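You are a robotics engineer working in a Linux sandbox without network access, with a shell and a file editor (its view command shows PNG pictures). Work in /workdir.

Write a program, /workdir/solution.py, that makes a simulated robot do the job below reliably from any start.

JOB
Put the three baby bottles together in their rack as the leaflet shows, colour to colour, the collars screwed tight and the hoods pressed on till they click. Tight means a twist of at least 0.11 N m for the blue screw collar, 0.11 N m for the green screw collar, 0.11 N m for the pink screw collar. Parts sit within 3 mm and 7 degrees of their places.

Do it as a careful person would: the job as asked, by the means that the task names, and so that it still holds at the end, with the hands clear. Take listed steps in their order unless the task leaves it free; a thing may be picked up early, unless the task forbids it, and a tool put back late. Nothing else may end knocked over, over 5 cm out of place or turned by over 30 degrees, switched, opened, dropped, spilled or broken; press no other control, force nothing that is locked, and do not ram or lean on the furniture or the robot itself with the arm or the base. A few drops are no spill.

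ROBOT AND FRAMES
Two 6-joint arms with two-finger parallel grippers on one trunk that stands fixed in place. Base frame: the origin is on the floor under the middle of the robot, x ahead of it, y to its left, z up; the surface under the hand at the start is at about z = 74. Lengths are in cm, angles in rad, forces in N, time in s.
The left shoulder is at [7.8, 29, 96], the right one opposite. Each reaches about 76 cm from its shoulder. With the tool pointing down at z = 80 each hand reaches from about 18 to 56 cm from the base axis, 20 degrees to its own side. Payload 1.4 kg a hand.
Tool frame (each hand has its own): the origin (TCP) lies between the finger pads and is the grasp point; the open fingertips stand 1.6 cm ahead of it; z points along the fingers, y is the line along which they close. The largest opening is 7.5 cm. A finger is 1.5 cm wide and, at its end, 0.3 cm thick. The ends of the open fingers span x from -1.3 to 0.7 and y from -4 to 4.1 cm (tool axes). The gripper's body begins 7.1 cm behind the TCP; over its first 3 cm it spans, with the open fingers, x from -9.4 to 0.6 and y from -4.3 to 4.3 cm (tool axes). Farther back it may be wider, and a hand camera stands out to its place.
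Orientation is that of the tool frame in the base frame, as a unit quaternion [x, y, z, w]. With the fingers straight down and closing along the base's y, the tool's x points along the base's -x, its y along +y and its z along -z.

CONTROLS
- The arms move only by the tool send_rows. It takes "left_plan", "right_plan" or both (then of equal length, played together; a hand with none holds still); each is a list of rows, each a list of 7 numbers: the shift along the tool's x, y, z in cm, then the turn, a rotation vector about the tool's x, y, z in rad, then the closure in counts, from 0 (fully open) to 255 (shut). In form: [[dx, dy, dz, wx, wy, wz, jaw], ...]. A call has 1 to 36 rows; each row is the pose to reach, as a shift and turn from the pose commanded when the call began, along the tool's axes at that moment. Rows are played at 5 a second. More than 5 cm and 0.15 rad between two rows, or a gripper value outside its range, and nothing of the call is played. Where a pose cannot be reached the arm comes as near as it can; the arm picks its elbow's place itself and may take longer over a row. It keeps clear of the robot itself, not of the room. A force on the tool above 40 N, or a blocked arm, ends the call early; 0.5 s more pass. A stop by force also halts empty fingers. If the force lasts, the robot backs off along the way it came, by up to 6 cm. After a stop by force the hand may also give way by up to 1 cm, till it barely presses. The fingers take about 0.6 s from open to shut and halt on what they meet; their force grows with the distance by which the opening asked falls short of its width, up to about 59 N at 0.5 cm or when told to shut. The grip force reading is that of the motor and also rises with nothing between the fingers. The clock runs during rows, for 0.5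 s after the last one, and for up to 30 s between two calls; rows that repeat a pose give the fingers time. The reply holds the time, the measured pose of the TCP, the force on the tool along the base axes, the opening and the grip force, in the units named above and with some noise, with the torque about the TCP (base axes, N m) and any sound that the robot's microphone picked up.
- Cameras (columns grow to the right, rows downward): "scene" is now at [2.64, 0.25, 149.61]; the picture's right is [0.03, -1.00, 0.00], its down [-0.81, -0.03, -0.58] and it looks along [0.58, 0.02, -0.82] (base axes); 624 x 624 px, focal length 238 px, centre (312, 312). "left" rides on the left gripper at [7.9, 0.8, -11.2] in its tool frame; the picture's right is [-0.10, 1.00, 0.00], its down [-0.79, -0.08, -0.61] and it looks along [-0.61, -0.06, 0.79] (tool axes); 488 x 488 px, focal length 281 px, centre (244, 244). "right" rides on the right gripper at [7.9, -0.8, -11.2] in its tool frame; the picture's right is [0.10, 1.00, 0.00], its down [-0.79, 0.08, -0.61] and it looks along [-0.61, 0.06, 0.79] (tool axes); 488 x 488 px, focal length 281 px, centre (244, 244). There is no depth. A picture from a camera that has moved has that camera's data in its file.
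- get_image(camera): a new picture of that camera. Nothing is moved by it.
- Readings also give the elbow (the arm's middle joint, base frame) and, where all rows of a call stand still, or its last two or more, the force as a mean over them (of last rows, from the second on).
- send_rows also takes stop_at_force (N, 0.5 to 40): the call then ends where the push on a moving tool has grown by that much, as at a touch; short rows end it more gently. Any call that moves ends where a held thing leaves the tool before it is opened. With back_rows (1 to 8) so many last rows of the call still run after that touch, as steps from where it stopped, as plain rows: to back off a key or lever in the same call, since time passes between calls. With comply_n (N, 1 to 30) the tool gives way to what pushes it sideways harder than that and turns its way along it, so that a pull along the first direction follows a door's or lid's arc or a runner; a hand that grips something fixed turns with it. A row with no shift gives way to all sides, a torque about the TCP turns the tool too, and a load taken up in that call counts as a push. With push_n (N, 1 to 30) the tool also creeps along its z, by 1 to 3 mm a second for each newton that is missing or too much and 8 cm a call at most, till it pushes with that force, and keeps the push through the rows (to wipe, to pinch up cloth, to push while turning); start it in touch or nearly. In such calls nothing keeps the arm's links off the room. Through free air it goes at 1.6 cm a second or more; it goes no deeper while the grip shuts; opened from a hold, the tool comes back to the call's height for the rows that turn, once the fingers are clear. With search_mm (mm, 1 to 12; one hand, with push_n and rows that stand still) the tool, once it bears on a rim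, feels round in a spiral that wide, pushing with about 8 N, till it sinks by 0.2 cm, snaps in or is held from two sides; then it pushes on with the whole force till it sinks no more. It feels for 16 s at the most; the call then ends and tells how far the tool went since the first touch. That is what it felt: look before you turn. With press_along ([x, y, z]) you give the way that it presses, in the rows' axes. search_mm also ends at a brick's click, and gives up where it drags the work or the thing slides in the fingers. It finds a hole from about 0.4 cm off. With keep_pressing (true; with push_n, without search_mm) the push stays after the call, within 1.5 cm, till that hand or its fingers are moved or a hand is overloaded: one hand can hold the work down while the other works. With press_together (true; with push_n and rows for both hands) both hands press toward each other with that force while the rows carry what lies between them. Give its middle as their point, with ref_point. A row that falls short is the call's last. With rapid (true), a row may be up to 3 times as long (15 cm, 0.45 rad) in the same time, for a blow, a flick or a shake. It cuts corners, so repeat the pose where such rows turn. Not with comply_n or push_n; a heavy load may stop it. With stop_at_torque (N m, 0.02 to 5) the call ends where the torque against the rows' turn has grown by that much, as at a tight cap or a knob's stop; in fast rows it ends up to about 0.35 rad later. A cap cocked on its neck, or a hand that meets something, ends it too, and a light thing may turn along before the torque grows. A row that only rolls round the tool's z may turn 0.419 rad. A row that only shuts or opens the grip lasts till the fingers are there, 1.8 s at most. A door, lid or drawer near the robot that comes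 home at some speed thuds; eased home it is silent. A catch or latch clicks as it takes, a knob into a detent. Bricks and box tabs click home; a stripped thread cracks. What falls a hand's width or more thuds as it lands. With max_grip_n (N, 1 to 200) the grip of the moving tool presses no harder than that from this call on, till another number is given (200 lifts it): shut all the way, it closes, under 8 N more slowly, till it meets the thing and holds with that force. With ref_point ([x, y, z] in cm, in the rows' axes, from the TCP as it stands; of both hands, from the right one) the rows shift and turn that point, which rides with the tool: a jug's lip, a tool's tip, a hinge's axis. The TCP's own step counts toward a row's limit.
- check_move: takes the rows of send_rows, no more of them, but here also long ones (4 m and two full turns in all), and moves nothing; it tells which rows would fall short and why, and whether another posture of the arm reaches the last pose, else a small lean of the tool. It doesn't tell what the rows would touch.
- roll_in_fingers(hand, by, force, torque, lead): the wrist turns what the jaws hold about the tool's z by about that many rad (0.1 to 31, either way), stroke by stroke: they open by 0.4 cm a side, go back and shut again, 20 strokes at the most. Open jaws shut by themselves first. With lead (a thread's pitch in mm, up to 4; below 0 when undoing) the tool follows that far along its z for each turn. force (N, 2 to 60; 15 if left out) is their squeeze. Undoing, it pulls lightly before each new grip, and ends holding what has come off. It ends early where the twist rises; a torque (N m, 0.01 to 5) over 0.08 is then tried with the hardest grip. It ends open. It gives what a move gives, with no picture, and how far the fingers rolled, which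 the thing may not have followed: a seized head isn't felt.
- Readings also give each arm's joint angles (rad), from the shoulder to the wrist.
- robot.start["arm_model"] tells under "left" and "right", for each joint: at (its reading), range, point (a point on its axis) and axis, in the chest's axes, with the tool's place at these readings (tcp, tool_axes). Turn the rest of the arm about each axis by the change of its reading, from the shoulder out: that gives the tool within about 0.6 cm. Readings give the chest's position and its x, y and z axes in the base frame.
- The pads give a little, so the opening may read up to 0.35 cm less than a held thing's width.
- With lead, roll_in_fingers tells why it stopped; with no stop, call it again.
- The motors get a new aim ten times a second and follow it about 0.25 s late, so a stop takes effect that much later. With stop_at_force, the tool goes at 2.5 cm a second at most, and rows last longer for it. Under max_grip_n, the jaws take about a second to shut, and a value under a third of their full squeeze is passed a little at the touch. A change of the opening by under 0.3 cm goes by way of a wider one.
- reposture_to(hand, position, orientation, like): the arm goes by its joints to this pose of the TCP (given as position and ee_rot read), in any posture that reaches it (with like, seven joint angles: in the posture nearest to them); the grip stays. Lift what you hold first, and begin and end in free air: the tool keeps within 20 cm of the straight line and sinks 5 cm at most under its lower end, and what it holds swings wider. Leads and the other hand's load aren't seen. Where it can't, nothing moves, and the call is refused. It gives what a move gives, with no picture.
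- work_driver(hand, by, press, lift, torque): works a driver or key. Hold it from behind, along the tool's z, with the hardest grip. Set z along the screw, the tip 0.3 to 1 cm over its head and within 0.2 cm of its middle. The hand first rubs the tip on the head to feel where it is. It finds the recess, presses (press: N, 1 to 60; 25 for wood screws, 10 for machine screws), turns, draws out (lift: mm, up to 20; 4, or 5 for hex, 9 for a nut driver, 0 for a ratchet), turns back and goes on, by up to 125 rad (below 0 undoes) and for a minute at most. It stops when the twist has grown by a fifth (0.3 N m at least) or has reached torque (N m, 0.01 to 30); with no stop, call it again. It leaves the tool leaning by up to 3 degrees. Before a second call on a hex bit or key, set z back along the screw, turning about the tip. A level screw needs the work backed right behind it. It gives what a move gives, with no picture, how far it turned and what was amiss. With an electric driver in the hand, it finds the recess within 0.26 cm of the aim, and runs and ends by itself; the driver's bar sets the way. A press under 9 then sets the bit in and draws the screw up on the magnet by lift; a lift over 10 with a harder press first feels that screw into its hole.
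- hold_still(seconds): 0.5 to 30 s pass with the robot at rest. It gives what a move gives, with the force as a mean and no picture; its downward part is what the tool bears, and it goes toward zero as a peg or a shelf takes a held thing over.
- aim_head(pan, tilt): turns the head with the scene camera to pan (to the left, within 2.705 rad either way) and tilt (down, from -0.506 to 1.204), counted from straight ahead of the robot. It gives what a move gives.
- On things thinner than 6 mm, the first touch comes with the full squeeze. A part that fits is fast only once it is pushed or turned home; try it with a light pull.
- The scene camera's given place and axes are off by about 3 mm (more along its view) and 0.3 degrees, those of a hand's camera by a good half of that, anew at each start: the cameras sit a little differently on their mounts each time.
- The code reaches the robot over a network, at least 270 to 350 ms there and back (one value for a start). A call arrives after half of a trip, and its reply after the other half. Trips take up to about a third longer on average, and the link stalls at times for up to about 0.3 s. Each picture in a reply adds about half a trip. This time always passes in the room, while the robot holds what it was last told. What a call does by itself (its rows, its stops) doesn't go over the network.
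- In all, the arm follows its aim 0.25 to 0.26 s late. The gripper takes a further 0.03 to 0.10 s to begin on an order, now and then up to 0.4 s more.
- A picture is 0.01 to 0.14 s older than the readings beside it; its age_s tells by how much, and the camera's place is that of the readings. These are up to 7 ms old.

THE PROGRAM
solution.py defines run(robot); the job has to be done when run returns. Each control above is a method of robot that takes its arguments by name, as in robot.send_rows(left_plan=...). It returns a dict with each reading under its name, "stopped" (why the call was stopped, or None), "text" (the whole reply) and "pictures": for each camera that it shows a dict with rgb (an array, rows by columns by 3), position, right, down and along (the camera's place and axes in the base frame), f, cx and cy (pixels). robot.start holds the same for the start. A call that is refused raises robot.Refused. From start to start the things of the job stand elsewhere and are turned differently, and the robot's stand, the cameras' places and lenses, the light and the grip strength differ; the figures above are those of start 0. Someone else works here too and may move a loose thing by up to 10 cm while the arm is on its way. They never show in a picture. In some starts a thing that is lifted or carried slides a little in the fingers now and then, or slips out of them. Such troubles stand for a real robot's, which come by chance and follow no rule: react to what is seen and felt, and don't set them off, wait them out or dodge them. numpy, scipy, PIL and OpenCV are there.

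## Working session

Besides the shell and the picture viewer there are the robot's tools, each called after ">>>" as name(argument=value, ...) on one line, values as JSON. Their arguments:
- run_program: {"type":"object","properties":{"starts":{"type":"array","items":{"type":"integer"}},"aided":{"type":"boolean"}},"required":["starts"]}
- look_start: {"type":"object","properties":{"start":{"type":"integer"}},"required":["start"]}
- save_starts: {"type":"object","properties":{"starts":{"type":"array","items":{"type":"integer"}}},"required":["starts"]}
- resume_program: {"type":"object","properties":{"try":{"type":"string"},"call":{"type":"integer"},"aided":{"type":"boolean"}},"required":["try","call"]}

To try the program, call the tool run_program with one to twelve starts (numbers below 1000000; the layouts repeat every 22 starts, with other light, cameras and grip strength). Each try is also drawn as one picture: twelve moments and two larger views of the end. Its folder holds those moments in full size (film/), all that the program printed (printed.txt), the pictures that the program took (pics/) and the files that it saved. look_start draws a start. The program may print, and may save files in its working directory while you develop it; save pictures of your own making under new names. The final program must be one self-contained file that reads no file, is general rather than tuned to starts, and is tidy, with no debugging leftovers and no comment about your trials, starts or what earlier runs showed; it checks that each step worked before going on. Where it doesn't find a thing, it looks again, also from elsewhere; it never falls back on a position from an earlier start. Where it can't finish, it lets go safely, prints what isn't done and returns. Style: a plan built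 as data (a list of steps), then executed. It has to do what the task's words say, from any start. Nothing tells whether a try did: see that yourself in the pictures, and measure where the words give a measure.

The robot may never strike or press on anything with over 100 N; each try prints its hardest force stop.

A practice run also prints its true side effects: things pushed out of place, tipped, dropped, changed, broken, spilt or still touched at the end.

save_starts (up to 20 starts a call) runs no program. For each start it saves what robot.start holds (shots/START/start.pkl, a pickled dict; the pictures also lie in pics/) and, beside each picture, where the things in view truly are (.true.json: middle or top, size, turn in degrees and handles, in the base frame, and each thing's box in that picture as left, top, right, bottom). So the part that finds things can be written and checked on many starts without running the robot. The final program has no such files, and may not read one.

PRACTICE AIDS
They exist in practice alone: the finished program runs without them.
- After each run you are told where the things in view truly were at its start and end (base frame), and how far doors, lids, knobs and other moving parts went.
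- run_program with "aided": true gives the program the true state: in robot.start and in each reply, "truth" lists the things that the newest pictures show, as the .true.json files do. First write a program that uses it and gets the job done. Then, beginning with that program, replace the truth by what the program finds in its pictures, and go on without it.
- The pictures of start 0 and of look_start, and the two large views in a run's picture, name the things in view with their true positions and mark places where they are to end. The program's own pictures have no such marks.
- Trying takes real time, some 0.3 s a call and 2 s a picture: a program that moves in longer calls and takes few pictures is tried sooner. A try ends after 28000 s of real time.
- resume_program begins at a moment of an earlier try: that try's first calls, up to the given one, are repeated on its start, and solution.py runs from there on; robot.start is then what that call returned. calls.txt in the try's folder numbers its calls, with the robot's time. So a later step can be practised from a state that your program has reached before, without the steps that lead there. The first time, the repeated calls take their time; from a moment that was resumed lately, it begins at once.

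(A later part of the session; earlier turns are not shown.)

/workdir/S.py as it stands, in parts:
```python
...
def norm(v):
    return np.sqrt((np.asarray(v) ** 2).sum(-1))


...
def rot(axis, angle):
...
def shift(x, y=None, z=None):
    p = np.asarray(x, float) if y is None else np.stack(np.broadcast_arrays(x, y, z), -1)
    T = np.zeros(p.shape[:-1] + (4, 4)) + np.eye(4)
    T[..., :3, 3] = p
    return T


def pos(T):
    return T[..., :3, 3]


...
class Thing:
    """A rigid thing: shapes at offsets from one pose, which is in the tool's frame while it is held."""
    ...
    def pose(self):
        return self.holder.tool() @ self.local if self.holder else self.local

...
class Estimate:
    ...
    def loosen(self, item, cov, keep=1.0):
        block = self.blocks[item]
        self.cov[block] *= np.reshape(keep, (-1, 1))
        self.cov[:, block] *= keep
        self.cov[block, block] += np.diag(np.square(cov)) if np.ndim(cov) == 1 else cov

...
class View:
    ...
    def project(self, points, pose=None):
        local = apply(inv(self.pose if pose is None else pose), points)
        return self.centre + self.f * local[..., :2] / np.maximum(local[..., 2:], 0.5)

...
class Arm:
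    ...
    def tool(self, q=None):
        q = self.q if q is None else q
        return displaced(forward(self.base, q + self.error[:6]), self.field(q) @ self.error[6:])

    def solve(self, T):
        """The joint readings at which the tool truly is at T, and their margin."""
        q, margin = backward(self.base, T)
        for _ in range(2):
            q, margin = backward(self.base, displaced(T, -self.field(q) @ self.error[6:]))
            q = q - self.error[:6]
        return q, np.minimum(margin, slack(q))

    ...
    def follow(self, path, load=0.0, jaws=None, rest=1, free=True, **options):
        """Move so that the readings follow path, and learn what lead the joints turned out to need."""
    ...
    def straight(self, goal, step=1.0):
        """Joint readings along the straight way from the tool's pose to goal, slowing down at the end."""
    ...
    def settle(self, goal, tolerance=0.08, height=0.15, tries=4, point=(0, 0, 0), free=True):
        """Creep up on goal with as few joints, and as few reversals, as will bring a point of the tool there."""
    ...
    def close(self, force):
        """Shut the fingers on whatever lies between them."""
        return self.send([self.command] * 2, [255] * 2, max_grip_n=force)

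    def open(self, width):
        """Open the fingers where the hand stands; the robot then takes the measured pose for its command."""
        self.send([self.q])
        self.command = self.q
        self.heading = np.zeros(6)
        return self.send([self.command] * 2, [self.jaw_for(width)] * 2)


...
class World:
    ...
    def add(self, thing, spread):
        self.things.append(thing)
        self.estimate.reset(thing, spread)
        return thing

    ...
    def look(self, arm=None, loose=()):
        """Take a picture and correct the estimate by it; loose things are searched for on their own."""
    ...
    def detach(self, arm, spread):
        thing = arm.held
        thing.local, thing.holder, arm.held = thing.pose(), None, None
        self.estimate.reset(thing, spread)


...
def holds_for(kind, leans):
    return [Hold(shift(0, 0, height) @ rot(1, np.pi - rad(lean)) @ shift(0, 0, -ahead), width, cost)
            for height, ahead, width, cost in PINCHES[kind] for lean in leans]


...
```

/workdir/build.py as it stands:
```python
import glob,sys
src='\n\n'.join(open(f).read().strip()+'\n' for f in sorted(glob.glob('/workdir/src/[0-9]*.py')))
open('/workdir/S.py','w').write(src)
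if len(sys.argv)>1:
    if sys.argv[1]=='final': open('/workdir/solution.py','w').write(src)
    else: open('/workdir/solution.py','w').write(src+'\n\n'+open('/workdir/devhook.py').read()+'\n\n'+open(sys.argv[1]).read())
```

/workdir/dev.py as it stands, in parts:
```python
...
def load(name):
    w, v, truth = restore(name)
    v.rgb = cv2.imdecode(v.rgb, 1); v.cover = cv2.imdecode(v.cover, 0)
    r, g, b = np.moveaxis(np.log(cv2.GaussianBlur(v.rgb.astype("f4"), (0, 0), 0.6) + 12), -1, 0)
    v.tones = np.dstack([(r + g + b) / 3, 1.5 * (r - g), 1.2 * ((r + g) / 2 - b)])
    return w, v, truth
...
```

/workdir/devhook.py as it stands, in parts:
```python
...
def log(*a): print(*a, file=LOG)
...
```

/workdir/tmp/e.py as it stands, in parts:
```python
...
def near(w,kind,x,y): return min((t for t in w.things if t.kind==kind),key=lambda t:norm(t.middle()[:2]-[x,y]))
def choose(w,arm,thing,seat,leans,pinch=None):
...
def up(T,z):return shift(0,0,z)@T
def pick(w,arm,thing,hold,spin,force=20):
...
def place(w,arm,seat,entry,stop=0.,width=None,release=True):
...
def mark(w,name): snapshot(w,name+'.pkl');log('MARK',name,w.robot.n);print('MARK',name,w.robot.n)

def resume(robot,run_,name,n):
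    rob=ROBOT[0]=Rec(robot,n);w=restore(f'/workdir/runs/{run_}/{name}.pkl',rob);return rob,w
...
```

```bash
cd /workdir && d=$(ls -d runs/* | tail -1); echo $d; cat $d/log.txt | cut -c1-230; tail -5 $d/calls.txt
```

```text
runs/014_start0
  #82 t=136.2 l 16r at [ 27.47  32.   114.59] miss [-0.   -0.29  0.58] dq [-22  -7 -14  -2 -11 -10] F [ 1.2 -2.9  4.4] T [ 0.   -0.08  0.04] w 3.78
choose teat 2.7891514829150292 lean 20.0 w 3.14 spin 7.499999999999999
PICK teat
  #83 t=140.5 r 12r at [ 45.64 -20.72  82.93] miss [ 0.14 -0.08  0.  ] dq [-4  4 -6  2 -4 -1] F [ 0.2 -1.3  3. ] T [0.04 0.09 0.07] w 4.83
  #84 LOOK q=0.77 n=828 r dp [ 0.06 -0.13  0.27] dw [-0.1 -0.2 -0.1]
  #85 t=143.2 r 4r at [ 45.56 -20.68  81.44] miss [ 0.07 -0.01  0.  ] dq [ 0 -1  2 -5  2  2] F [ 0.6 -1.   3.2] T [0.01 0.13 0.11] w 4.83
  #86 LOOK q=0.80 n=758 r dp [-0.01 -0.04 -0.01] dw [ 0.1 -0.1 -0.1]
  #87 t=146.5 r 7r at [ 45.54 -20.66  77.31] miss [0.04 0.01 0.07] dq [ 0 -1 -1  1 -1  0] F [ 0.7 -0.7  2. ] T [ 0.03  0.12 -0.08] w 4.83
  #88 LOOK q=0.83 n=626 r dp [-0.04 -0.05 -0.06] dw [ 0.  -0.1 -0.2]
gripped 3.03 16.3
  #90 t=152.4 r 7r at [ 45.23 -20.75  80.86] miss [-0.16 -0.07 -0.26] dq [-1  2  8 -6 -1  1] F [ 0.3 -0.4 -5.4] T [ 0.05 -0.08 -0.02] w 3.03
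  #91 LOOK q=0.77 n=674 r dp [-0.03  0.   -0.  ] dw [-0.1  0.1  0. ] teat:[-0.06 -0.03  0.04]/1d s0.87
    TRUTH bottle teat [45.6, -20.6, 80.9] yaw -34.0 tilt 0 est-true [ 0.11 -0.09 -0.03]
inhand [ 0.39 -0.03  2.35] [-0.36  0.   -0.93] planned [ 0.58 -0.    2.4 ] [-0.34  0.   -0.94]
PLACE teat
cost 1.5077335192501027
  #92 t=156.1 r 9r at [ 50.72 -11.63  91.61] miss [-0.17  0.08  0.23] dq [ 3 -4 -2  8  1  2] F [11.   4.   2.4] T [-0.06  0.07 -0.11] w 3.03
  #93 LOOK q=0.78 n=1105 r dp [ 0.09 -0.12  0.09] dw [-0.1  0.2 -0.1] teat:[-0.16 -0.01 -0.01]/1d s0.82
  #94 t=159.2 r 5r at [ 50.77 -11.79  89.21] miss [ 0.05  0.   -0.09] dq [ -1  10 -15  12  -1   1] F [10.5  4.   0.2] T [ 0.02  0.12 -0.08] w 3.03
  #95 LOOK q=0.79 n=1059 r dp [-0.09  0.09 -0.03] dw [0.1 0.1 0.1] teat:[-0.    0.    0.01]/0d s0.45
  #96 t=161.4 r 3r at [ 50.76 -11.76  89.17] miss [0.02 0.01 0.  ] dq [ 0  1 -1  0 -2  1] F [6.5 3.  0.2] T [-0.03  0.07 -0.1 ] w 3.03
  #97 LOOK q=0.81 n=1076 r dp [-0.01 -0.01  0.04] dw [-0.  -0.1 -0. ] teat:[-0.  0.  0.]/0d s0.44
    TRUTH bottle teat [51.0, -11.3, 89.2] yaw -3.0 tilt 2 est-true [ 0.31 -0.08  0.1 ]
  #98 t=164.9 r 8r at [ 50.85 -11.93  87.05] miss [ 0.13 -0.12  0.05] dq [-1 -3  4 -7  7  0] F [3.5 2.3 6.9] T [-0.08  0.1   0.11] w 3.03
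  #99 LOOK q=0.82 n=1004 r dp [-0.09  0.15  0.  ] dw [ 0.1 -0.3  0.4] teat:[-0.  0.  0.]/0d s0.60
    TRUTH bottle teat [51.1, -11.3, 87.1] yaw -4.0 tilt 0 est-true [ 0.22 -0.09  0.06]
  #102 LOOK q=0.81 n=1093 r dp [-0.01 -0.02 -0.04] dw [-0.1  0.1 -0.1]
    TRUTH bottle teat [51.1, -11.3, 87.1] yaw -4.0 tilt 0 est-true [ 0.14 -0.12 -0.01]
  #103 t=171.8 r 8r at [ 50.73 -11.78  92.47] miss [-0.02 -0.01  0.41] dq [ -1 -11   4  -1  -2   0] F [-0.9  0.  -4.3] T [ 0.05 -0.08  0.01] w 4.62
  #104 LOOK q=0.83 n=1042 r dp [ 0.02 -0.01  0.01] dw [-0.1  0.1 -0.1]
seated teat [ 51.19 -11.46  84.75] [0.01 0.   1.  ] seat [ 51.27 -11.43  84.74]
    TR vent insert [51.1, -11.4, 85.8] 122.0 0 {'foot_top_z': [84.9, 86.7]}
    TR bottle teat [51.1, -11.3, 87.1] -4.0 0 {'foot_top_z': [84.8, 89.5]}
    TR vent tube [51.2, -11.4, 81.3] 1.0 0 {'foot_top_z': [76.8, 85.8]}
    TR pink baby bottle [51.2, -11.4, 79.7] -164.0 0 {'foot_top_z': [74.8, 84.6]}
MARK teat 104
choose green collar 2.4905760028078157 lean 20.0 w 5.1 spin 0.0
PICK green collar
  #105 t=176.2 r 9r at [ 45.75 -32.01  80.46] miss [-0.56 -0.06 -0.61] dq [ 0  6 16 -7  2 -8] F [0.5 0.4 2.3] T [0.03 0.1  0.11] w 6.82
  #106 LOOK q=0.88 n=605 r dp [-0.01 -0.07  0.1 ] dw [ 0.2 -0.4  0.1]
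  #107 t=179.0 r 4r at [ 46.89 -31.98  79.97] miss [ 0.53 -0.09  0.39] dq [-1 -5 -7 -8  2  5] F [-4.2 -1.1  3. ] T [0.06 0.04 0.08] w 6.82
  #108 LOOK q=0.90 n=578 r dp [-0.07 -0.24 -0.02] dw [-0.  -0.1 -0.3]
  #109 t=182.1 r 6r at [ 46.11 -31.83  76.85] miss [-0.26  0.05 -0.07] dq [ 1 -3  9 -2  0  2] F [ 0.5 -0.8  2.8] T [ 0.04  0.13 -0.08] w 6.82
  #110 LOOK q=0.83 n=502 r dp [ 0.03 -0.08 -0.01] dw [-0.1  0.1 -0.2]
  #111 t=184.3 r 3r at [ 46.25 -31.89  76.85] miss [-0.12  0.01 -0.02] dq [0 0 0 5 0 2] F [-0.2 -0.6  1.7] T [ 0.01  0.11 -0.04] w 6.82
gripped 4.95 14.0
  #113 t=189.4 r 7r at [ 45.91 -31.85  80.76] miss [-0.35  0.03 -0.09] dq [ 0 -1  3 10 -2  0] F [-1.8 -0.2 -5.2] T [ 0.01 -0.09 -0.01] w 4.95
  #114 LOOK q=0.86 n=546 r dp [-0.05  0.01 -0.02] dw [-0.1 -0.2  0. ] green collar:[-0.08 -0.07 -0.03]/1d s0.74
    TRUTH green screw collar [46.2, -31.8, 80.0] yaw 138.0 tilt 1 est-true [ 0.06 -0.07  0.03]
inhand [ 0.28 -0.07  1.99] [-0.33  0.   -0.94] planned [ 0.5  -0.    2.06] [-0.34  0.   -0.94]
MARK col0 114
PLACE green collar
cost 0.225669005622389
  #115 t=193.7 r 10r at [ 51.14 -11.12  92.11] miss [0.34 0.33 0.08] dq [  3  15 -29   6  -2  -2] F [-0.5 -0.9  1.7] T [ 0.1  -0.06  0.15] w 4.95
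  #116 LOOK q=0.80 n=1069 r dp [-0.03  0.2   0.07] dw [0.1 0.1 0.2] green collar:[-0.01 -0.01 -0.02]/0d s0.77
  #117 t=196.7 r 5r at [ 50.78 -11.31  89.93] miss [-0.02  0.12 -0.08] dq [ 2  5 -6  4 -3 -1] F [12.3  5.7  0.5] T [0.05 0.08 0.07] w 4.95
  #118 LOOK q=0.79 n=1049 r dp [-0.12  0.18 -0.1 ] dw [-0.1  0.1  0.3] green collar:[ 0.    0.01 -0.01]/0d s0.80
  #119 t=199.2 r 3r at [ 50.8  -11.41  89.84] miss [0.01 0.   0.01] dq [ 0  1 -2  1  1 -1] F [ 1.8  1.5 -0.8] T [0.05 0.04 0.09] w 4.95
  #120 LOOK q=0.78 n=1047 r dp [-0.02  0.02  0.02] dw [ 0. -0.  0.] green collar:[ 0.01  0.   -0.01]/0d s0.73
    TRUTH green screw collar [51.1, -11.3, 89.1] yaw 145.0 tilt 1 est-true [ 0.07 -0.14  0.1 ]
  #121 t=203.3 r 11r at [ 50.81 -11.37  86.3 ] miss [ 0.    0.06 -0.09] dq [  2   9 -14  11   4   0] F [-0.4  0.8  1.3] T [-0.07  0.06  0.02] w 4.95
  #122 LOOK q=0.73 n=950 r dp [-0.05 -0.02  0.  ] dw [-0.2 -0.3 -0.1] green collar:[-0.  0.  0.]/0d s0.83
    TRUTH green screw collar [51.2, -11.3, 85.6] yaw 145.0 tilt 1 est-true [-0.04 -0.16  0.03]
    TR vent insert [51.1, -11.4, 85.8] 122.0 0 {'foot_top_z': [84.9, 86.7]}
    TR bottle teat [51.1, -11.4, 87.1] -5.0 0 {'foot_top_z': [84.8, 89.5]}
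    TR vent tube [51.1, -11.4, 81.3] 1.0 0 {'foot_top_z': [76.8, 85.8]}
    TR pink baby bottle [51.2, -11.4, 79.7] -164.0 0 {'foot_top_z': [74.8, 84.6]}
    TR green screw collar [51.2, -11.3, 85.6] 145.0 1 {'foot_top_z': [84.3, 87.0]}
  #123 t=205.7 r 3r at [ 50.75 -11.46  85.81] miss [-0.05 -0.02 -0.18] dq [  2  -3  12 -11   7  -1] F [-0.6  0.9  2.9] T [-0.08  0.05 -0.08] w 4.95
  #124 LOOK q=0.71 n=930 r dp [ 0.01  0.01 -0.01] dw [-0.1  0.  -0.1] green collar:[0. 0. 0.]/0d s0.71
    TR vent insert [51.1, -11.4, 85.8] 122.0 0 {'foot_top_z': [84.9, 86.7]}
    TR bottle teat [51.1, -11.4, 87.1] -5.0 0 {'foot_top_z': [84.8, 89.5]}
    TR vent tube [51.1, -11.4, 81.3] 1.0 0 {'foot_top_z': [76.8, 85.8]}
    TR pink baby bottle [51.2, -11.4, 79.7] -164.0 0 {'foot_top_z': [74.8, 84.6]}
    TR green screw collar [51.2, -11.3, 85.1] 145.0 1 {'foot_top_z': [83.8, 86.5]}
  #125 t=208.2 r 3r at [ 50.87 -11.38  85.55] miss [ 0.07  0.06 -0.04] dq [ 2  2 -2 -2  4  1] F [-6.  -1.1  0.7] T [-0.07  0.03 -0.11] w 4.95
  #126 LOOK q=0.76 n=917 r dp [-0.01 -0.   -0.02] dw [ 0.  0. -0.] green collar:[ 0.  0. -0.]/0d s0.72
    TR vent insert [51.1, -11.4, 85.8] 122.0 0 {'foot_top_z': [84.9, 86.7]}
    TR bottle teat [51.1, -11.3, 87.1] -5.0 0 {'foot_top_z': [84.8, 89.5]}
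    TR vent tube [51.2, -11.4, 81.3] 1.0 0 {'foot_top_z': [76.8, 85.8]}
    TR pink baby bottle [51.2, -11.4, 79.7] -164.0 0 {'foot_top_z': [74.8, 84.6]}
    TR green screw collar [51.2, -11.3, 84.9] 145.0 1 {'foot_top_z': [83.5, 86.2]}
  #127 t=210.6 r 3r at [ 50.97 -11.41  85.4 ] miss [0.17 0.03 0.21] dq [ 0 -1 -5  0  2  1] F [5.5 3.7 3.8] T [-0.03  0.04 -0.07] w 4.95
  #128 LOOK q=0.68 n=894 r dp [ 0.01 -0.   -0.04] dw [0.  0.  0.1] green collar:[ 0.  0. -0.]/0d s0.77
    TR vent insert [51.3, -11.3, 85.8] 122.0 1 {'foot_top_z': [84.9, 86.7]}
    TR bottle teat [51.3, -11.3, 87.1] -5.0 1 {'foot_top_z': [84.8, 89.5]}
    TR vent tube [51.2, -11.3, 81.3] 1.0 1 {'foot_top_z': [76.8, 85.8]}
    TR pink baby bottle [51.3, -11.4, 79.7] -164.0 1 {'foot_top_z': [74.8, 84.6]}
    TR green screw collar [51.4, -11.3, 84.7] 145.0 1 {'foot_top_z': [83.4, 86.1]}
  #129 t=213.2 r 4r at [ 50.88 -11.19  85.32] miss [0.07 0.25 0.53] dq [ 4 -7 -8  7 -1  0] F [1.  0.  7.3] T [ 0.   -0.02  0.08] w 4.95
  #130 LOOK q=0.52 n=914 r dp [ 0.03 -0.01  0.  ] dw [-0.1 -0.1 -0.1] green collar:[-0.  0.  0.]/0d s0.78
    TR vent insert [51.3, -11.3, 85.8] 122.0 0 {'foot_top_z': [84.9, 86.7]}
    TR bottle teat [51.2, -11.3, 87.1] -5.0 0 {'foot_top_z': [84.8, 89.5]}
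    TR vent tube [51.2, -11.4, 81.3] 1.0 0 {'foot_top_z': [76.8, 85.8]}
    TR pink baby bottle [51.3, -11.4, 79.7] -164.0 0 {'foot_top_z': [74.8, 84.6]}
    TR green screw collar [51.3, -11.3, 84.7] 145.0 0 {'foot_top_z': [83.4, 86.1]}
MARK col1 130
  #133 LOOK q=0.64 n=994 r dp [-0.05 -0.06  0.01] dw [-0.1  0.1 -0.1] green collar:[-0.07 -0.04 -0.11]/0d s0.87
    TR vent insert [51.2, -11.4, 85.8] 122.0 0 {'foot_top_z': [84.9, 86.7]}
    TR bottle teat [51.2, -11.3, 87.1] -5.0 0 {'foot_top_z': [84.8, 89.5]}
    TR vent tube [51.2, -11.4, 81.3] 1.0 0 {'foot_top_z': [76.8, 85.8]}
    TR pink baby bottle [51.2, -11.4, 79.7] -164.0 0 {'foot_top_z': [74.8, 84.6]}
    TR green screw collar [51.3, -11.3, 84.8] 145.0 0 {'foot_top_z': [83.5, 86.1]}
MARK col2 133
129 213.2 s send_rows
130 213.6 s get_image
131 215.2 s send_rows
132 216.6 s send_rows
133 217.0 s get_image
```

```bash
cd /workdir && cat >> tmp/x1.py <<'EOF'
def tr(rob,at=(51.2,-11.4)):
    log('    TR',*[f"{t['name'].split()[-1]} {t['centre']} {t['yaw']:.0f} {t['tilt']};" for t in rob.truth if norm(np.array(t['centre'][:2])-at)<3 and t['name'].split()[-1] not in('insert','tube')])
EOF
cat tmp/x1.py > tmp/e.py; cat >> tmp/e.py <<'EOF'
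def run(robot):
    rob,w=resume(robot,'014_start0','col2',133);L,R=w.arms
    c=near(w,'collar',51.2,-11.4)
    h=holds_for('collar',[20])[0]
    at=lambda s:shift(pos(c.pose()))@rot(2,s)@h.pose
    sp=np.arange(-2.5,3,.1);m=R.solve(at(sp))[1];log(np.c_[sp,m].T)
    s0,s1=1.1,-.5
    s=np.arctan2(R.tool()[1,2],R.tool()[0,2])
    for k in range(7):
        R.follow(R.solve(at(np.linspace(s,s0,14)[1:]))[0]);w.look(R);R.settle(at(s0),.12,.12)
        R.close(15);w.look(R);tr(rob)
        if k==3:mark(w,'col3')
        for a,b in((s0,(s0+s1)/2),((s0+s1)/2,s1)):
            R.follow(R.solve(at(np.linspace(a,b,8)[1:]))[0],free=False)
            w.estimate.loosen(c,np.r_[.1,.1,.1,.01,.01,.01]);w.look(R,[c]);tr(rob)
        R.open(6.8);s=s1
    mark(w,'col4')
EOF
python3 build.py tmp/e.py
```

```text
(no output)
```

>>> resume_program(try="014_start0", call=133, aided=true)

```text
start 0: the program ran to its end; ended at 363 s after 89 calls; force stops 0; side effects: none; picture: runs/015_start0/film.png
truly, at the start (base frame, cm): blue baby bottle middle [49.1, 46.9, 78.9], turned -101.0 degrees; vent tube middle [47.9, 34.0, 76.1], turned 148.0 degrees; vent insert middle [42.9, 20.4, 75.7], turned 146.0 degrees; bottle teat middle [45.8, -20.5, 77.1], turned -33.0 degrees; green baby bottle middle [76.5, 29.6, 78.9], turned -33.0 degrees; vent tube middle [36.0, 36.6, 76.0], turned 159.0 degrees; vent insert middle [35.5, 19.9, 75.7], turned 39.0 degrees; bottle teat middle [36.2, -40.1, 77.1], turned 78.0 degrees; pink baby bottle middle [37.7, -3.5, 78.9], turned -147.0 degrees; vent tube middle [33.4, 42.5, 75.3], turned 111.0 degrees; vent insert middle [53.8, 26.1, 75.7], turned 56.0 degrees; bottle teat middle [62.0, -7.3, 76.3], turned 125.0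 degrees; blue screw collar middle [45.6, -51.4, 75.3], turned 6.0 degrees; blue teat hood middle [45.3, -41.1, 77.2], turned -123.0 degrees; green screw collar middle [46.6, -31.8, 76.1], turned 138.0 degrees; green teat hood middle [62.2, -35.2, 77.2], turned -79.0 degrees
truly, at the end (base frame, cm): blue baby bottle middle [49.1, 46.9, 78.9], turned -101.0 degrees; vent tube middle [47.9, 34.0, 76.1], turned 148.0 degrees; vent insert middle [51.3, -11.3, 85.8], turned -118.0 degrees; bottle teat middle [51.4, -11.3, 87.1], turned 82.0 degrees; green baby bottle middle [76.5, 29.6, 78.9], turned -33.0 degrees; vent tube middle [51.4, -11.2, 81.3], turned 120.0 degrees; vent insert middle [35.5, 19.9, 75.7], turned 39.0 degrees; pink baby bottle middle [51.3, -11.3, 79.7], turned 160.0 degrees; vent tube middle [33.4, 42.5, 75.3], turned 111.0 degrees; vent insert middle [53.8, 26.1, 75.7], turned 56.0 degrees; bottle teat middle [62.0, -7.3, 76.3], turned 125.0 degrees; blue teat hood middle [45.3, -41.1, 77.2], turned -123.0 degrees; green screw collar middle [51.4, -11.3, 84.8], turned -136.0 degrees; green teat hood middle [62.2, -35.2, 77.2], turned -79.0 degrees; pink screw collar middle [39.2, -12.3, 75.3], turned 66.0 degrees; pink teat hood middle [74.5, -55.2, 76.4], turned -82.0 degrees
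MARK col3 174
MARK col4 222
```

```bash
cd /workdir && d=$(ls -d runs/* | tail -1); echo $d; grep -v LOOK $d/log.txt | cut -c1-230
```

```text
runs/015_start0
[[-2.5  -2.4  -2.3  -2.2  -2.1  -2.   -1.9  -1.8  -1.7  -1.6  -1.5  -1.4  -1.3  -1.2  -1.1  -1.   -0.9  -0.8  -0.7  -0.6  -0.5  -0.4  -0.3  -0.2  -0.1   0.    0.1   0.2   0.3   0.4   0.5   0.6
   0.7   0.8   0.9   1.    1.1   1.2   1.3   1.4   1.5   1.6   1.7   1.8   1.9   2.    2.1   2.2   2.3   2.4   2.5   2.6   2.7   2.8   2.9 ]
 [-0.85 -0.76 -0.67 -0.57 -0.48 -0.38 -0.35 -0.33 -0.3  -0.28 -0.12 -0.03  0.04  0.11  0.18  0.24  0.26  0.28  0.3   0.32  0.33  0.34  0.35  0.36  0.37  0.38  0.38  0.38  0.39  0.39  0.39  0.38
   0.38  0.37  0.37  0.36  0.35  0.34  0.32  0.31  0.29  0.28  0.26  0.22  0.16  0.09  0.01 -0.07 -0.17 -0.29 -0.32 -0.34 -0.36 -0.41 -0.5 ]]
  #134 t=219.2 r 13r at [ 51.19 -11.39  85.29] miss [-0.02  0.14 -0.2 ] dq [  4   1   7 -11   5  11] F [-9.3 -1.7 -0.8] T [-0.01 -0.1  -0.1 ] w 6.47
    TR teat [51.1, -11.3, 87.1] -5 0; bottle [51.2, -11.4, 79.7] -164 0; collar [51.2, -11.3, 84.7] 145 0;
  #138 t=225.7 r 7r at [ 51.13 -11.48  85.38] miss [ 0.02 -0.09 -0.05] dq [-1  3 -4  4  0 -6] F [-10.2  -4.7   0.1] T [ 0.06 -0.07  0.1 ] w 5.01
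    TR teat [51.1, -11.4, 87.1] -51 0; bottle [51.2, -11.5, 79.7] -167 0; collar [51.1, -11.4, 84.7] 99 0;
  #140 t=228.9 r 7r at [ 51.18 -11.28  85.32] miss [ 0.12  0.06 -0.02] dq [ 0  2 -2 -4 -1 -5] F [-8.5 -4.8 -0.5] T [ 0.09 -0.07  0.16] w 5.01
    TR teat [51.2, -11.2, 87.1] -97 0; bottle [51.2, -11.2, 79.7] -175 0; collar [51.2, -11.2, 84.7] 53 0;
  #144 t=235.8 r 13r at [ 51.07 -11.64  85.14] miss [-0.09  0.06 -0.2 ] dq [ 3  9 -8  7  5  7] F [-12.3  -2.6  -1.1] T [-0.03 -0.1  -0.12] w 6.72
  #146 t=238.0 r 3r at [ 51.22 -11.55  85.54] miss [0.07 0.11 0.17] dq [ 2 -1 -5  2  0 -2] F [-9.5 -2.7 -1.4] T [ 0.02 -0.08 -0.09] w 6.72
  #147 t=239.5 r 3r at [ 51.03 -11.64  84.98] miss [-0.15  0.03 -0.39] dq [ 2  5  5 -3 -1 -3] F [-9.7 -2.9 -0.5] T [-0.05 -0.08  0.06] w 6.72
  #148 t=241.0 r 3r at [ 51.13 -11.65  85.34] miss [-0.02 -0.01 -0.03] dq [ 0  1 -2  2  1  2] F [-6.6 -1.3 -1.7] T [ 0.01 -0.03 -0.12] w 6.72
    TR teat [51.1, -11.2, 87.1] -97 0; bottle [51.2, -11.2, 79.7] -175 0; collar [51.2, -11.2, 84.7] 53 0;
  #151 t=246.9 r 7r at [ 51.05 -11.73  85.4 ] miss [ 0.02 -0.2   0.02] dq [ -1   5 -11  13   7 -10] F [-1.1 -2.1  0.4] T [0.05 0.02 0.06] w 5.01
    TR teat [51.2, -11.5, 87.2] -144 1; bottle [51.2, -11.5, 79.7] 177 0; collar [51.2, -11.6, 84.8] 6 1;
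  #153 t=250.2 r 7r at [ 51.08 -11.45  85.35] miss [ 0.03 -0.02  0.02] dq [  1   0   0  -2   2 -11] F [-10.2  -6.5   1.1] T [ 0.12 -0.02  0.1 ] w 5.01
    TR teat [51.3, -11.5, 87.2] 170 1; bottle [51.2, -11.5, 79.7] 177 0; collar [51.2, -11.6, 84.8] -39 1;
  #157 t=257.5 r 13r at [ 51.12 -11.64  85.11] miss [-0.13  0.19 -0.18] dq [ 6  7 -6  6  3  0] F [-12.2  -2.6  -0.3] T [-0.01 -0.09 -0.12] w 6.77
  #159 t=259.7 r 3r at [ 51.22 -11.86  85.38] miss [ 0.02 -0.03  0.02] dq [  0   0  -1   2   1 -10] F [-9.1 -3.3 -1.7] T [ 0.06  0.   -0.09] w 6.77
    TR teat [51.5, -11.6, 87.3] 171 0; bottle [51.3, -11.5, 79.7] 177 1; collar [51.4, -11.6, 84.9] -39 0;
  #162 t=265.8 r 7r at [ 51.15 -11.57  85.44] miss [0.04 0.11 0.11] dq [  3   2  -9   6   0 -11] F [-5.  -3.   0.9] T [0.07 0.01 0.11] w 4.92
    TR teat [51.4, -11.6, 87.1] 123 1; bottle [51.3, -11.4, 79.7] 174 0; collar [51.4, -11.5, 84.8] -87 1;
  #164 t=269.2 r 7r at [ 51.17 -11.49  85.49] miss [ 0.01 -0.02  0.12] dq [  0   1  -6   4  -1 -17] F [-10.9  -5.8  -0.5] T [ 0.06 -0.03  0.08] w 4.92
    TR teat [51.4, -11.6, 87.1] 78 1; bottle [51.3, -11.4, 79.7] 173 0; collar [51.4, -11.5, 84.8] -132 1;
  #168 t=276.2 r 13r at [ 51.19 -11.62  85.05] miss [-0.13  0.19 -0.33] dq [  6  12 -10   9   3  -1] F [-12.4  -2.9  -1.1] T [-0.05 -0.11 -0.1 ] w 6.76
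  #170 t=278.4 r 3r at [ 51.45 -11.65  85.74] miss [0.12 0.17 0.36] dq [  2   1 -15  11  -3  -9] F [-8.8 -1.4 -0.9] T [ 0.   -0.08 -0.07] w 6.76
  #171 t=279.9 r 3r at [ 51.35 -11.83  84.94] miss [-0.01 -0.04 -0.44] dq [  0  13  -7   5   0 -11] F [-7.5 -2.3  0.1] T [ 0.04 -0.02  0.12] w 6.76
  #172 t=281.4 r 3r at [ 51.37 -11.79  85.36] miss [ 0.03  0.03 -0.01] dq [ 1  1 -2  0  1 -2] F [-8.5 -2.4 -2. ] T [ 0.05 -0.07  0.08] w 6.76
    TR teat [51.4, -11.6, 87.1] 78 0; bottle [51.3, -11.4, 79.7] 173 0; collar [51.4, -11.5, 84.7] -132 0;
MARK col3 174
  #175 t=287.3 r 7r at [ 51.27 -11.56  85.51] miss [0.06 0.12 0.13] dq [  1  10 -24  20  -5 -13] F [-0.1 -0.6  2.2] T [0.01 0.05 0.1 ] w 4.94
    TR teat [51.3, -11.4, 87.1] 38 0; bottle [51.3, -11.4, 79.7] 172 0; collar [51.3, -11.5, 84.8] -177 1;
  #177 t=290.6 r 7r at [ 51.24 -11.48  85.52] miss [ 0.07 -0.03  0.18] dq [ -1  -4   0  -4  -4 -21] F [-12.   -5.6  -0.2] T [ 0.11 -0.04  0.09] w 4.94
    TR teat [51.3, -11.4, 87.1] -7 0; bottle [51.3, -11.4, 79.7] 172 0; collar [51.3, -11.5, 84.8] 137 1;
  #181 t=297.7 r 13r at [ 51.25 -11.61  85.12] miss [-0.06  0.18 -0.29] dq [  6  17 -21  17   4  -7] F [-12.5  -3.   -0.9] T [-0.07 -0.11 -0.1 ] w 6.73
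  #183 t=299.9 r 3r at [ 51.34 -11.58  85.64] miss [0.03 0.21 0.24] dq [  4   1 -12  10  -1 -10] F [-11.4  -2.5  -1.4] T [ 0.01 -0.08  0.03] w 6.73
  #184 t=301.4 r 3r at [ 51.22 -11.75  85.01] miss [-0.1   0.04 -0.4 ] dq [  2   8   0   1   1 -10] F [-10.1  -3.2  -0.4] T [-0.02 -0.11  0.09] w 6.73
  #185 t=302.9 r 3r at [ 51.42 -11.96  85.46] miss [ 0.13 -0.2   0.06] dq [ -4   0  -3   3  -1 -10] F [-9.9 -3.1 -0.9] T [-0.01 -0.05 -0.08] w 6.73
  #186 t=304.3 r 3r at [ 51.44 -11.82  85.64] miss [ 0.12 -0.02  0.18] dq [ -1   2 -11   7  -1  -2] F [-9.5 -2.7 -2.5] T [-0.08 -0.1   0.07] w 6.73
    TR teat [51.3, -11.4, 87.1] -7 0; bottle [51.3, -11.4, 79.7] 172 0; collar [51.4, -11.5, 84.8] 138 0;
  #189 t=309.9 r 7r at [ 51.24 -11.56  85.65] miss [0.05 0.1  0.25] dq [ -1   4 -17  15 -10 -10] F [-6.1 -3.5  1.4] T [0.06 0.03 0.08] w 4.93
    TR teat [51.3, -11.3, 87.1] -52 0; bottle [51.3, -11.4, 79.7] 171 0; collar [51.4, -11.4, 84.7] 91 0;
  #191 t=313.3 r 7r at [ 51.22 -11.2   85.63] miss [0.06 0.2  0.27] dq [  3   4 -19  11  -3 -19] F [-11.2  -6.3  -0.3] T [ 0.11 -0.03  0.11] w 4.93
    TR teat [51.5, -11.1, 87.1] -97 1; bottle [51.3, -11.3, 79.7] 169 1; collar [51.4, -11.2, 84.8] 46 1;
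  #195 t=320.3 r 13r at [ 51.25 -11.5   85.03] miss [-0.09  0.13 -0.35] dq [  6  15 -15  12   7  -5] F [-12.2  -2.1   0. ] T [-0.02 -0.08 -0.09] w 6.73
  #197 t=322.6 r 3r at [ 51.34 -11.42  85.63] miss [-0.01  0.21  0.25] dq [  5   2 -14  14   0  -8] F [-11.4  -3.3  -2.6] T [-0.08 -0.08 -0.07] w 6.73
  #198 t=324.1 r 3r at [ 51.29 -11.79  84.8 ] miss [-0.07 -0.17 -0.58] dq [-2 14 -3  3  1 -3] F [-11.7  -2.9  -1.1] T [-0.03 -0.08 -0.01] w 6.73
  #199 t=325.5 r 3r at [ 51.57 -11.55  85.65] miss [0.21 0.08 0.27] dq [  1   2 -13   4   2   1] F [-11.2  -2.7  -2.4] T [-0.06 -0.13 -0.03] w 6.73
  #200 t=327.0 r 3r at [ 51.51 -11.55  85.5 ] miss [0.15 0.08 0.11] dq [ 1 -2  0 -6  1  0] F [-8.4 -2.7  1.1] T [ 0.03 -0.02 -0.08] w 6.73
    TR teat [51.4, -11.2, 87.1] -97 0; bottle [51.3, -11.3, 79.7] 169 0; collar [51.4, -11.3, 84.7] 46 0;
  #203 t=332.9 r 7r at [ 51.26 -11.54  85.45] miss [ 0.04 -0.06  0.06] dq [ -2  11 -24  23  -8 -27] F [4.8 1.2 3.6] T [0.05 0.1  0.13] w 4.96
    TR teat [51.4, -11.4, 87.1] -142 0; bottle [51.3, -11.4, 79.7] 165 0; collar [51.3, -11.5, 84.8] 1 1;
  #205 t=336.1 r 7r at [ 51.2  -11.33  85.43] miss [0.05 0.04 0.07] dq [  1  -3   3  -8  -1 -25] F [-10.1  -7.2  -0.3] T [ 0.09 -0.03  0.11] w 4.96
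    TR teat [51.3, -11.2, 87.1] 173 1; bottle [51.3, -11.4, 79.7] 165 1; collar [51.3, -11.3, 84.8] -44 1;
  #209 t=343.2 r 13r at [ 51.32 -11.5   85.  ] miss [ 0.07  0.18 -0.41] dq [  4  18 -18   8   2  -8] F [-10.4  -2.9  -1.5] T [-0.02 -0.11 -0.1 ] w 6.77
  #211 t=345.5 r 3r at [ 51.23 -11.5   85.49] miss [-0.04  0.17  0.07] dq [  4   2  -6   6  -1 -11] F [-9.8 -2.3 -2.3] T [-0.02 -0.14  0.05] w 6.77
  #212 t=347.0 r 3r at [ 51.27 -11.51  85.53] miss [-0.01  0.16  0.04] dq [ 3 -1  0 -2  0 -6] F [-11.   -3.   -2.1] T [ 0.01 -0.08  0.06] w 6.77
  #213 t=348.4 r 3r at [ 51.19 -11.63  85.  ] miss [-0.09  0.03 -0.43] dq [ 1 11 -4  3 -1 -5] F [-9.1 -2.3 -0.1] T [-0.04 -0.08  0.08] w 6.77
  #214 t=349.9 r 3r at [ 51.51 -11.63  85.72] miss [0.25 0.01 0.3 ] dq [  0   5 -21  14   1 -16] F [-10.5  -3.4  -1.8] T [-0.03 -0.08 -0.1 ] w 6.77
    TR teat [51.5, -11.4, 87.1] 173 0; bottle [51.3, -11.4, 79.7] 165 0; collar [51.4, -11.4, 84.7] -44 0;
  #217 t=356.1 r 7r at [ 51.26 -11.49  85.78] miss [0.11 0.05 0.35] dq [  0  -2 -11   8  -4 -16] F [-1.9 -1.3  2.2] T [0.03 0.08 0.11] w 4.98
    TR teat [51.4, -11.4, 87.1] 127 0; bottle [51.3, -11.4, 79.7] 163 0; collar [51.3, -11.4, 84.7] -91 0;
  #219 t=359.5 r 7r at [ 51.36 -11.33  85.75] miss [0.22 0.1  0.39] dq [  2  -6  -3  -7   0 -26] F [-10.2  -6.3   1.5] T [ 0.09 -0.06  0.13] w 4.98
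    TR teat [51.4, -11.3, 87.1] 82 0; bottle [51.3, -11.3, 79.7] 160 0; collar [51.4, -11.3, 84.7] -137 0;
MARK col4 222
```

```bash
cd /workdir && ls runs/014_start0/pics | tail -22 | tr '\n' ' '; python3 - <<'EOF'
from dev import *
ims=[]
for n in (104,120,122,126,130,133):
    w,v,truth=load(f'runs/014_start0/snap/{n:04d}.pkl')
    c=v.project(np.array([[51.2,-11.3,86]]))[0].astype(int);x0,y0=np.clip(c-90,0,308)
    ims.append(cv2.resize(v.rgb[y0:y0+180,x0:x0+180][::-1,::-1,::-1],None,fx=2.3,fy=2.3,interpolation=cv2.INTER_CUBIC))
cv2.imwrite('tmp/a.png',np.vstack([np.hstack(ims[:3]),np.hstack(ims[3:])]))
w,v,truth=load('runs/013_start0/snap/0070.pkl')
im=cv2.imread('runs/013_start0/pics/088_left.png')
cv2.imwrite('tmp/b.png',cv2.resize(im[::-1,::-1][150:440,:220],None,fx=3,fy=3,interpolation=cv2.INTER_CUBIC))
EOF
ls runs/002_start1/pics runs/004_start1/pics | head -40 | tr '\n' ' '
```

```text
136_right.json 136_right.png 141_right.json 141_right.png 143_right.json 143_right.png 145_right.json 145_right.png 148_right.json 148_right.png 150_right.json 150_right.png 152_right.json 152_right.png 155_right.json 155_right.png 157_right.json 157_right.png 159_right.json 159_right.png 162_right.json 162_right.png runs/002_start1/pics: 000_left.json 000_left.png 000_right.json 000_right.png 000_scene.json 000_scene.png  runs/004_start1/pics: 000_left.json 000_left.png 000_right.json 000_right.png 000_scene.json 000_scene.png 003_scene.json 003_scene.png 007_left.json 007_left.png 009_left.json 009_left.png 013_left.json 013_left.png 015_left.json 015_left.png 022_right.json 022_right.png 024_right.json 024_right.png 027_right.json 027_right.png 030_scene.json 030_scene.png 
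```

View /workdir/tmp/a.png

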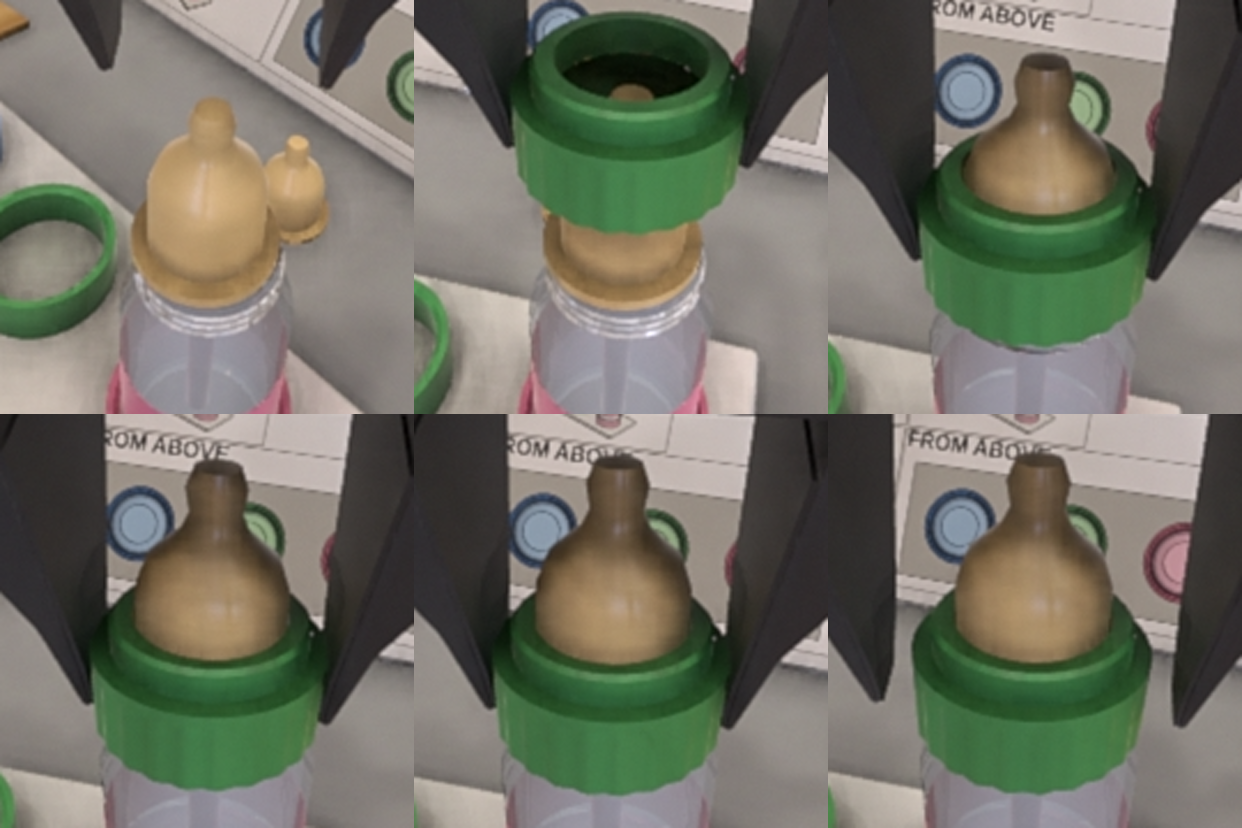

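```bash
cd /workdir && cat tmp/x1.py > tmp/e.py; cat >> tmp/e.py <<'EOF'
def run(robot):
    rob,w=resume(robot,'014_start0','teat',104);L,R=w.arms
    e=near(w,'teat',51.2,-11.4)
    c=w.add(Thing('collar',shift(39.2,-12.3,74),'pink'),np.r_[.1,.1,.05,[.003]*3]);seat=lambda:e.pose()@shift(0,0,-1.3)
    pick(w,R,c,*choose(w,R,c,seat(),[20]),force=15);mark(w,'col0')
    goal=place(w,R,seat,4.1,1.4,release=False);tr(rob)
    for z in (1.0,.6,.2,-.2):
        R.follow(R.straight(up(goal(),z),.4),free=False);w.look(R);tr(rob)
    mark(w,'col1')
    R.open(6.8);w.detach(R,np.r_[.1,.1,.3,[.02]*3]);w.look(R,[c]);tr(rob);mark(w,'col2')
    h=holds_for('collar',[20])[0]
    at=lambda s:shift(pos(c.pose()))@rot(2,s)@h.pose
    s0,s1=1.6,-.8
    s=np.arctan2(R.tool()[1,2],R.tool()[0,2])
    for k in range(3):
        R.follow(R.solve(at(np.linspace(s,s0,20)[1:]))[0]);w.look(R);R.settle(at(s0),.15,.25)
        R.close(15);w.look(R);tr(rob)
        for a in np.linspace(s0,s1,5)[:-1]:
            R.follow(R.solve(at(np.linspace(a,a-.6,7)[1:]))[0],free=False)
            w.estimate.loosen(c,np.r_[.1,.1,.1,.01,.01,.01]);w.look(R,[c]);tr(rob)
        R.open(6.8);s=s1
        mark(w,f'turn{k}')
EOF
python3 build.py tmp/e.py
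```

```text
(no output)
```

>>> resume_program(try="014_start0", call=104, aided=true)

```text
start 0: the program ran to its end; ended at 303 s after 82 calls; force stops 0; side effects: none; picture: runs/016_start0/film.png
truly, at the start (base frame, cm): blue baby bottle middle [49.1, 46.9, 78.9], turned -101.0 degrees; vent tube middle [47.9, 34.0, 76.1], turned 148.0 degrees; vent insert middle [42.9, 20.4, 75.7], turned 146.0 degrees; bottle teat middle [45.8, -20.5, 77.1], turned -33.0 degrees; green baby bottle middle [76.5, 29.6, 78.9], turned -33.0 degrees; vent tube middle [36.0, 36.6, 76.0], turned 159.0 degrees; vent insert middle [35.5, 19.9, 75.7], turned 39.0 degrees; bottle teat middle [36.2, -40.1, 77.1], turned 78.0 degrees; pink baby bottle middle [37.7, -3.5, 78.9], turned -147.0 degrees; vent tube middle [33.4, 42.5, 75.3], turned 111.0 degrees; vent insert middle [53.8, 26.1, 75.7], turned 56.0 degrees; bottle teat middle [62.0, -7.3, 76.3], turned 125.0 degrees; blue screw collar middle [45.6, -51.4, 75.3], turned 6.0 degrees; blue teat hood middle [45.3, -41.1, 77.2], turned -123.0 degrees; green screw collar middle [46.6, -31.8, 76.1], turned 138.0 degrees; green teat hood middle [62.2, -35.2, 77.2], turned -79.0 degrees
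truly, at the end (base frame, cm): blue baby bottle middle [49.1, 46.9, 78.9], turned -101.0 degrees; vent tube middle [47.9, 34.0, 76.1], turned 148.0 degrees; vent insert middle [51.0, -11.5, 85.8], turned -50.0 degrees; bottle teat middle [51.0, -11.5, 87.1], turned -177.0 degrees; green baby bottle middle [76.5, 29.6, 78.9], turned -33.0 degrees; vent tube middle [51.0, -11.5, 81.3], turned -170.0 degrees; vent insert middle [35.5, 19.9, 75.7], turned 39.0 degrees; pink baby bottle middle [51.1, -11.4, 79.7], turned 26.0 degrees; vent tube middle [33.4, 42.5, 75.3], turned 111.0 degrees; vent insert middle [53.8, 26.1, 75.7], turned 56.0 degrees; bottle teat middle [62.0, -7.3, 76.3], turned 125.0 degrees; blue screw collar middle [45.6, -51.4, 75.3], turned 6.0 degrees; blue teat hood middle [45.3, -41.1, 77.2], turned -123.0 degrees; green screw collar middle [46.6, -31.8, 76.1], turned 138.0 degrees; green teat hood middle [62.2, -35.2, 77.2], turned -79.0 degrees; pink screw collar middle [51.1, -11.4, 85.2], turned 5.0 degrees
MARK col0 117
MARK col1 134
MARK col2 137
MARK turn0 152
MARK turn1 170
MARK turn2 186
```

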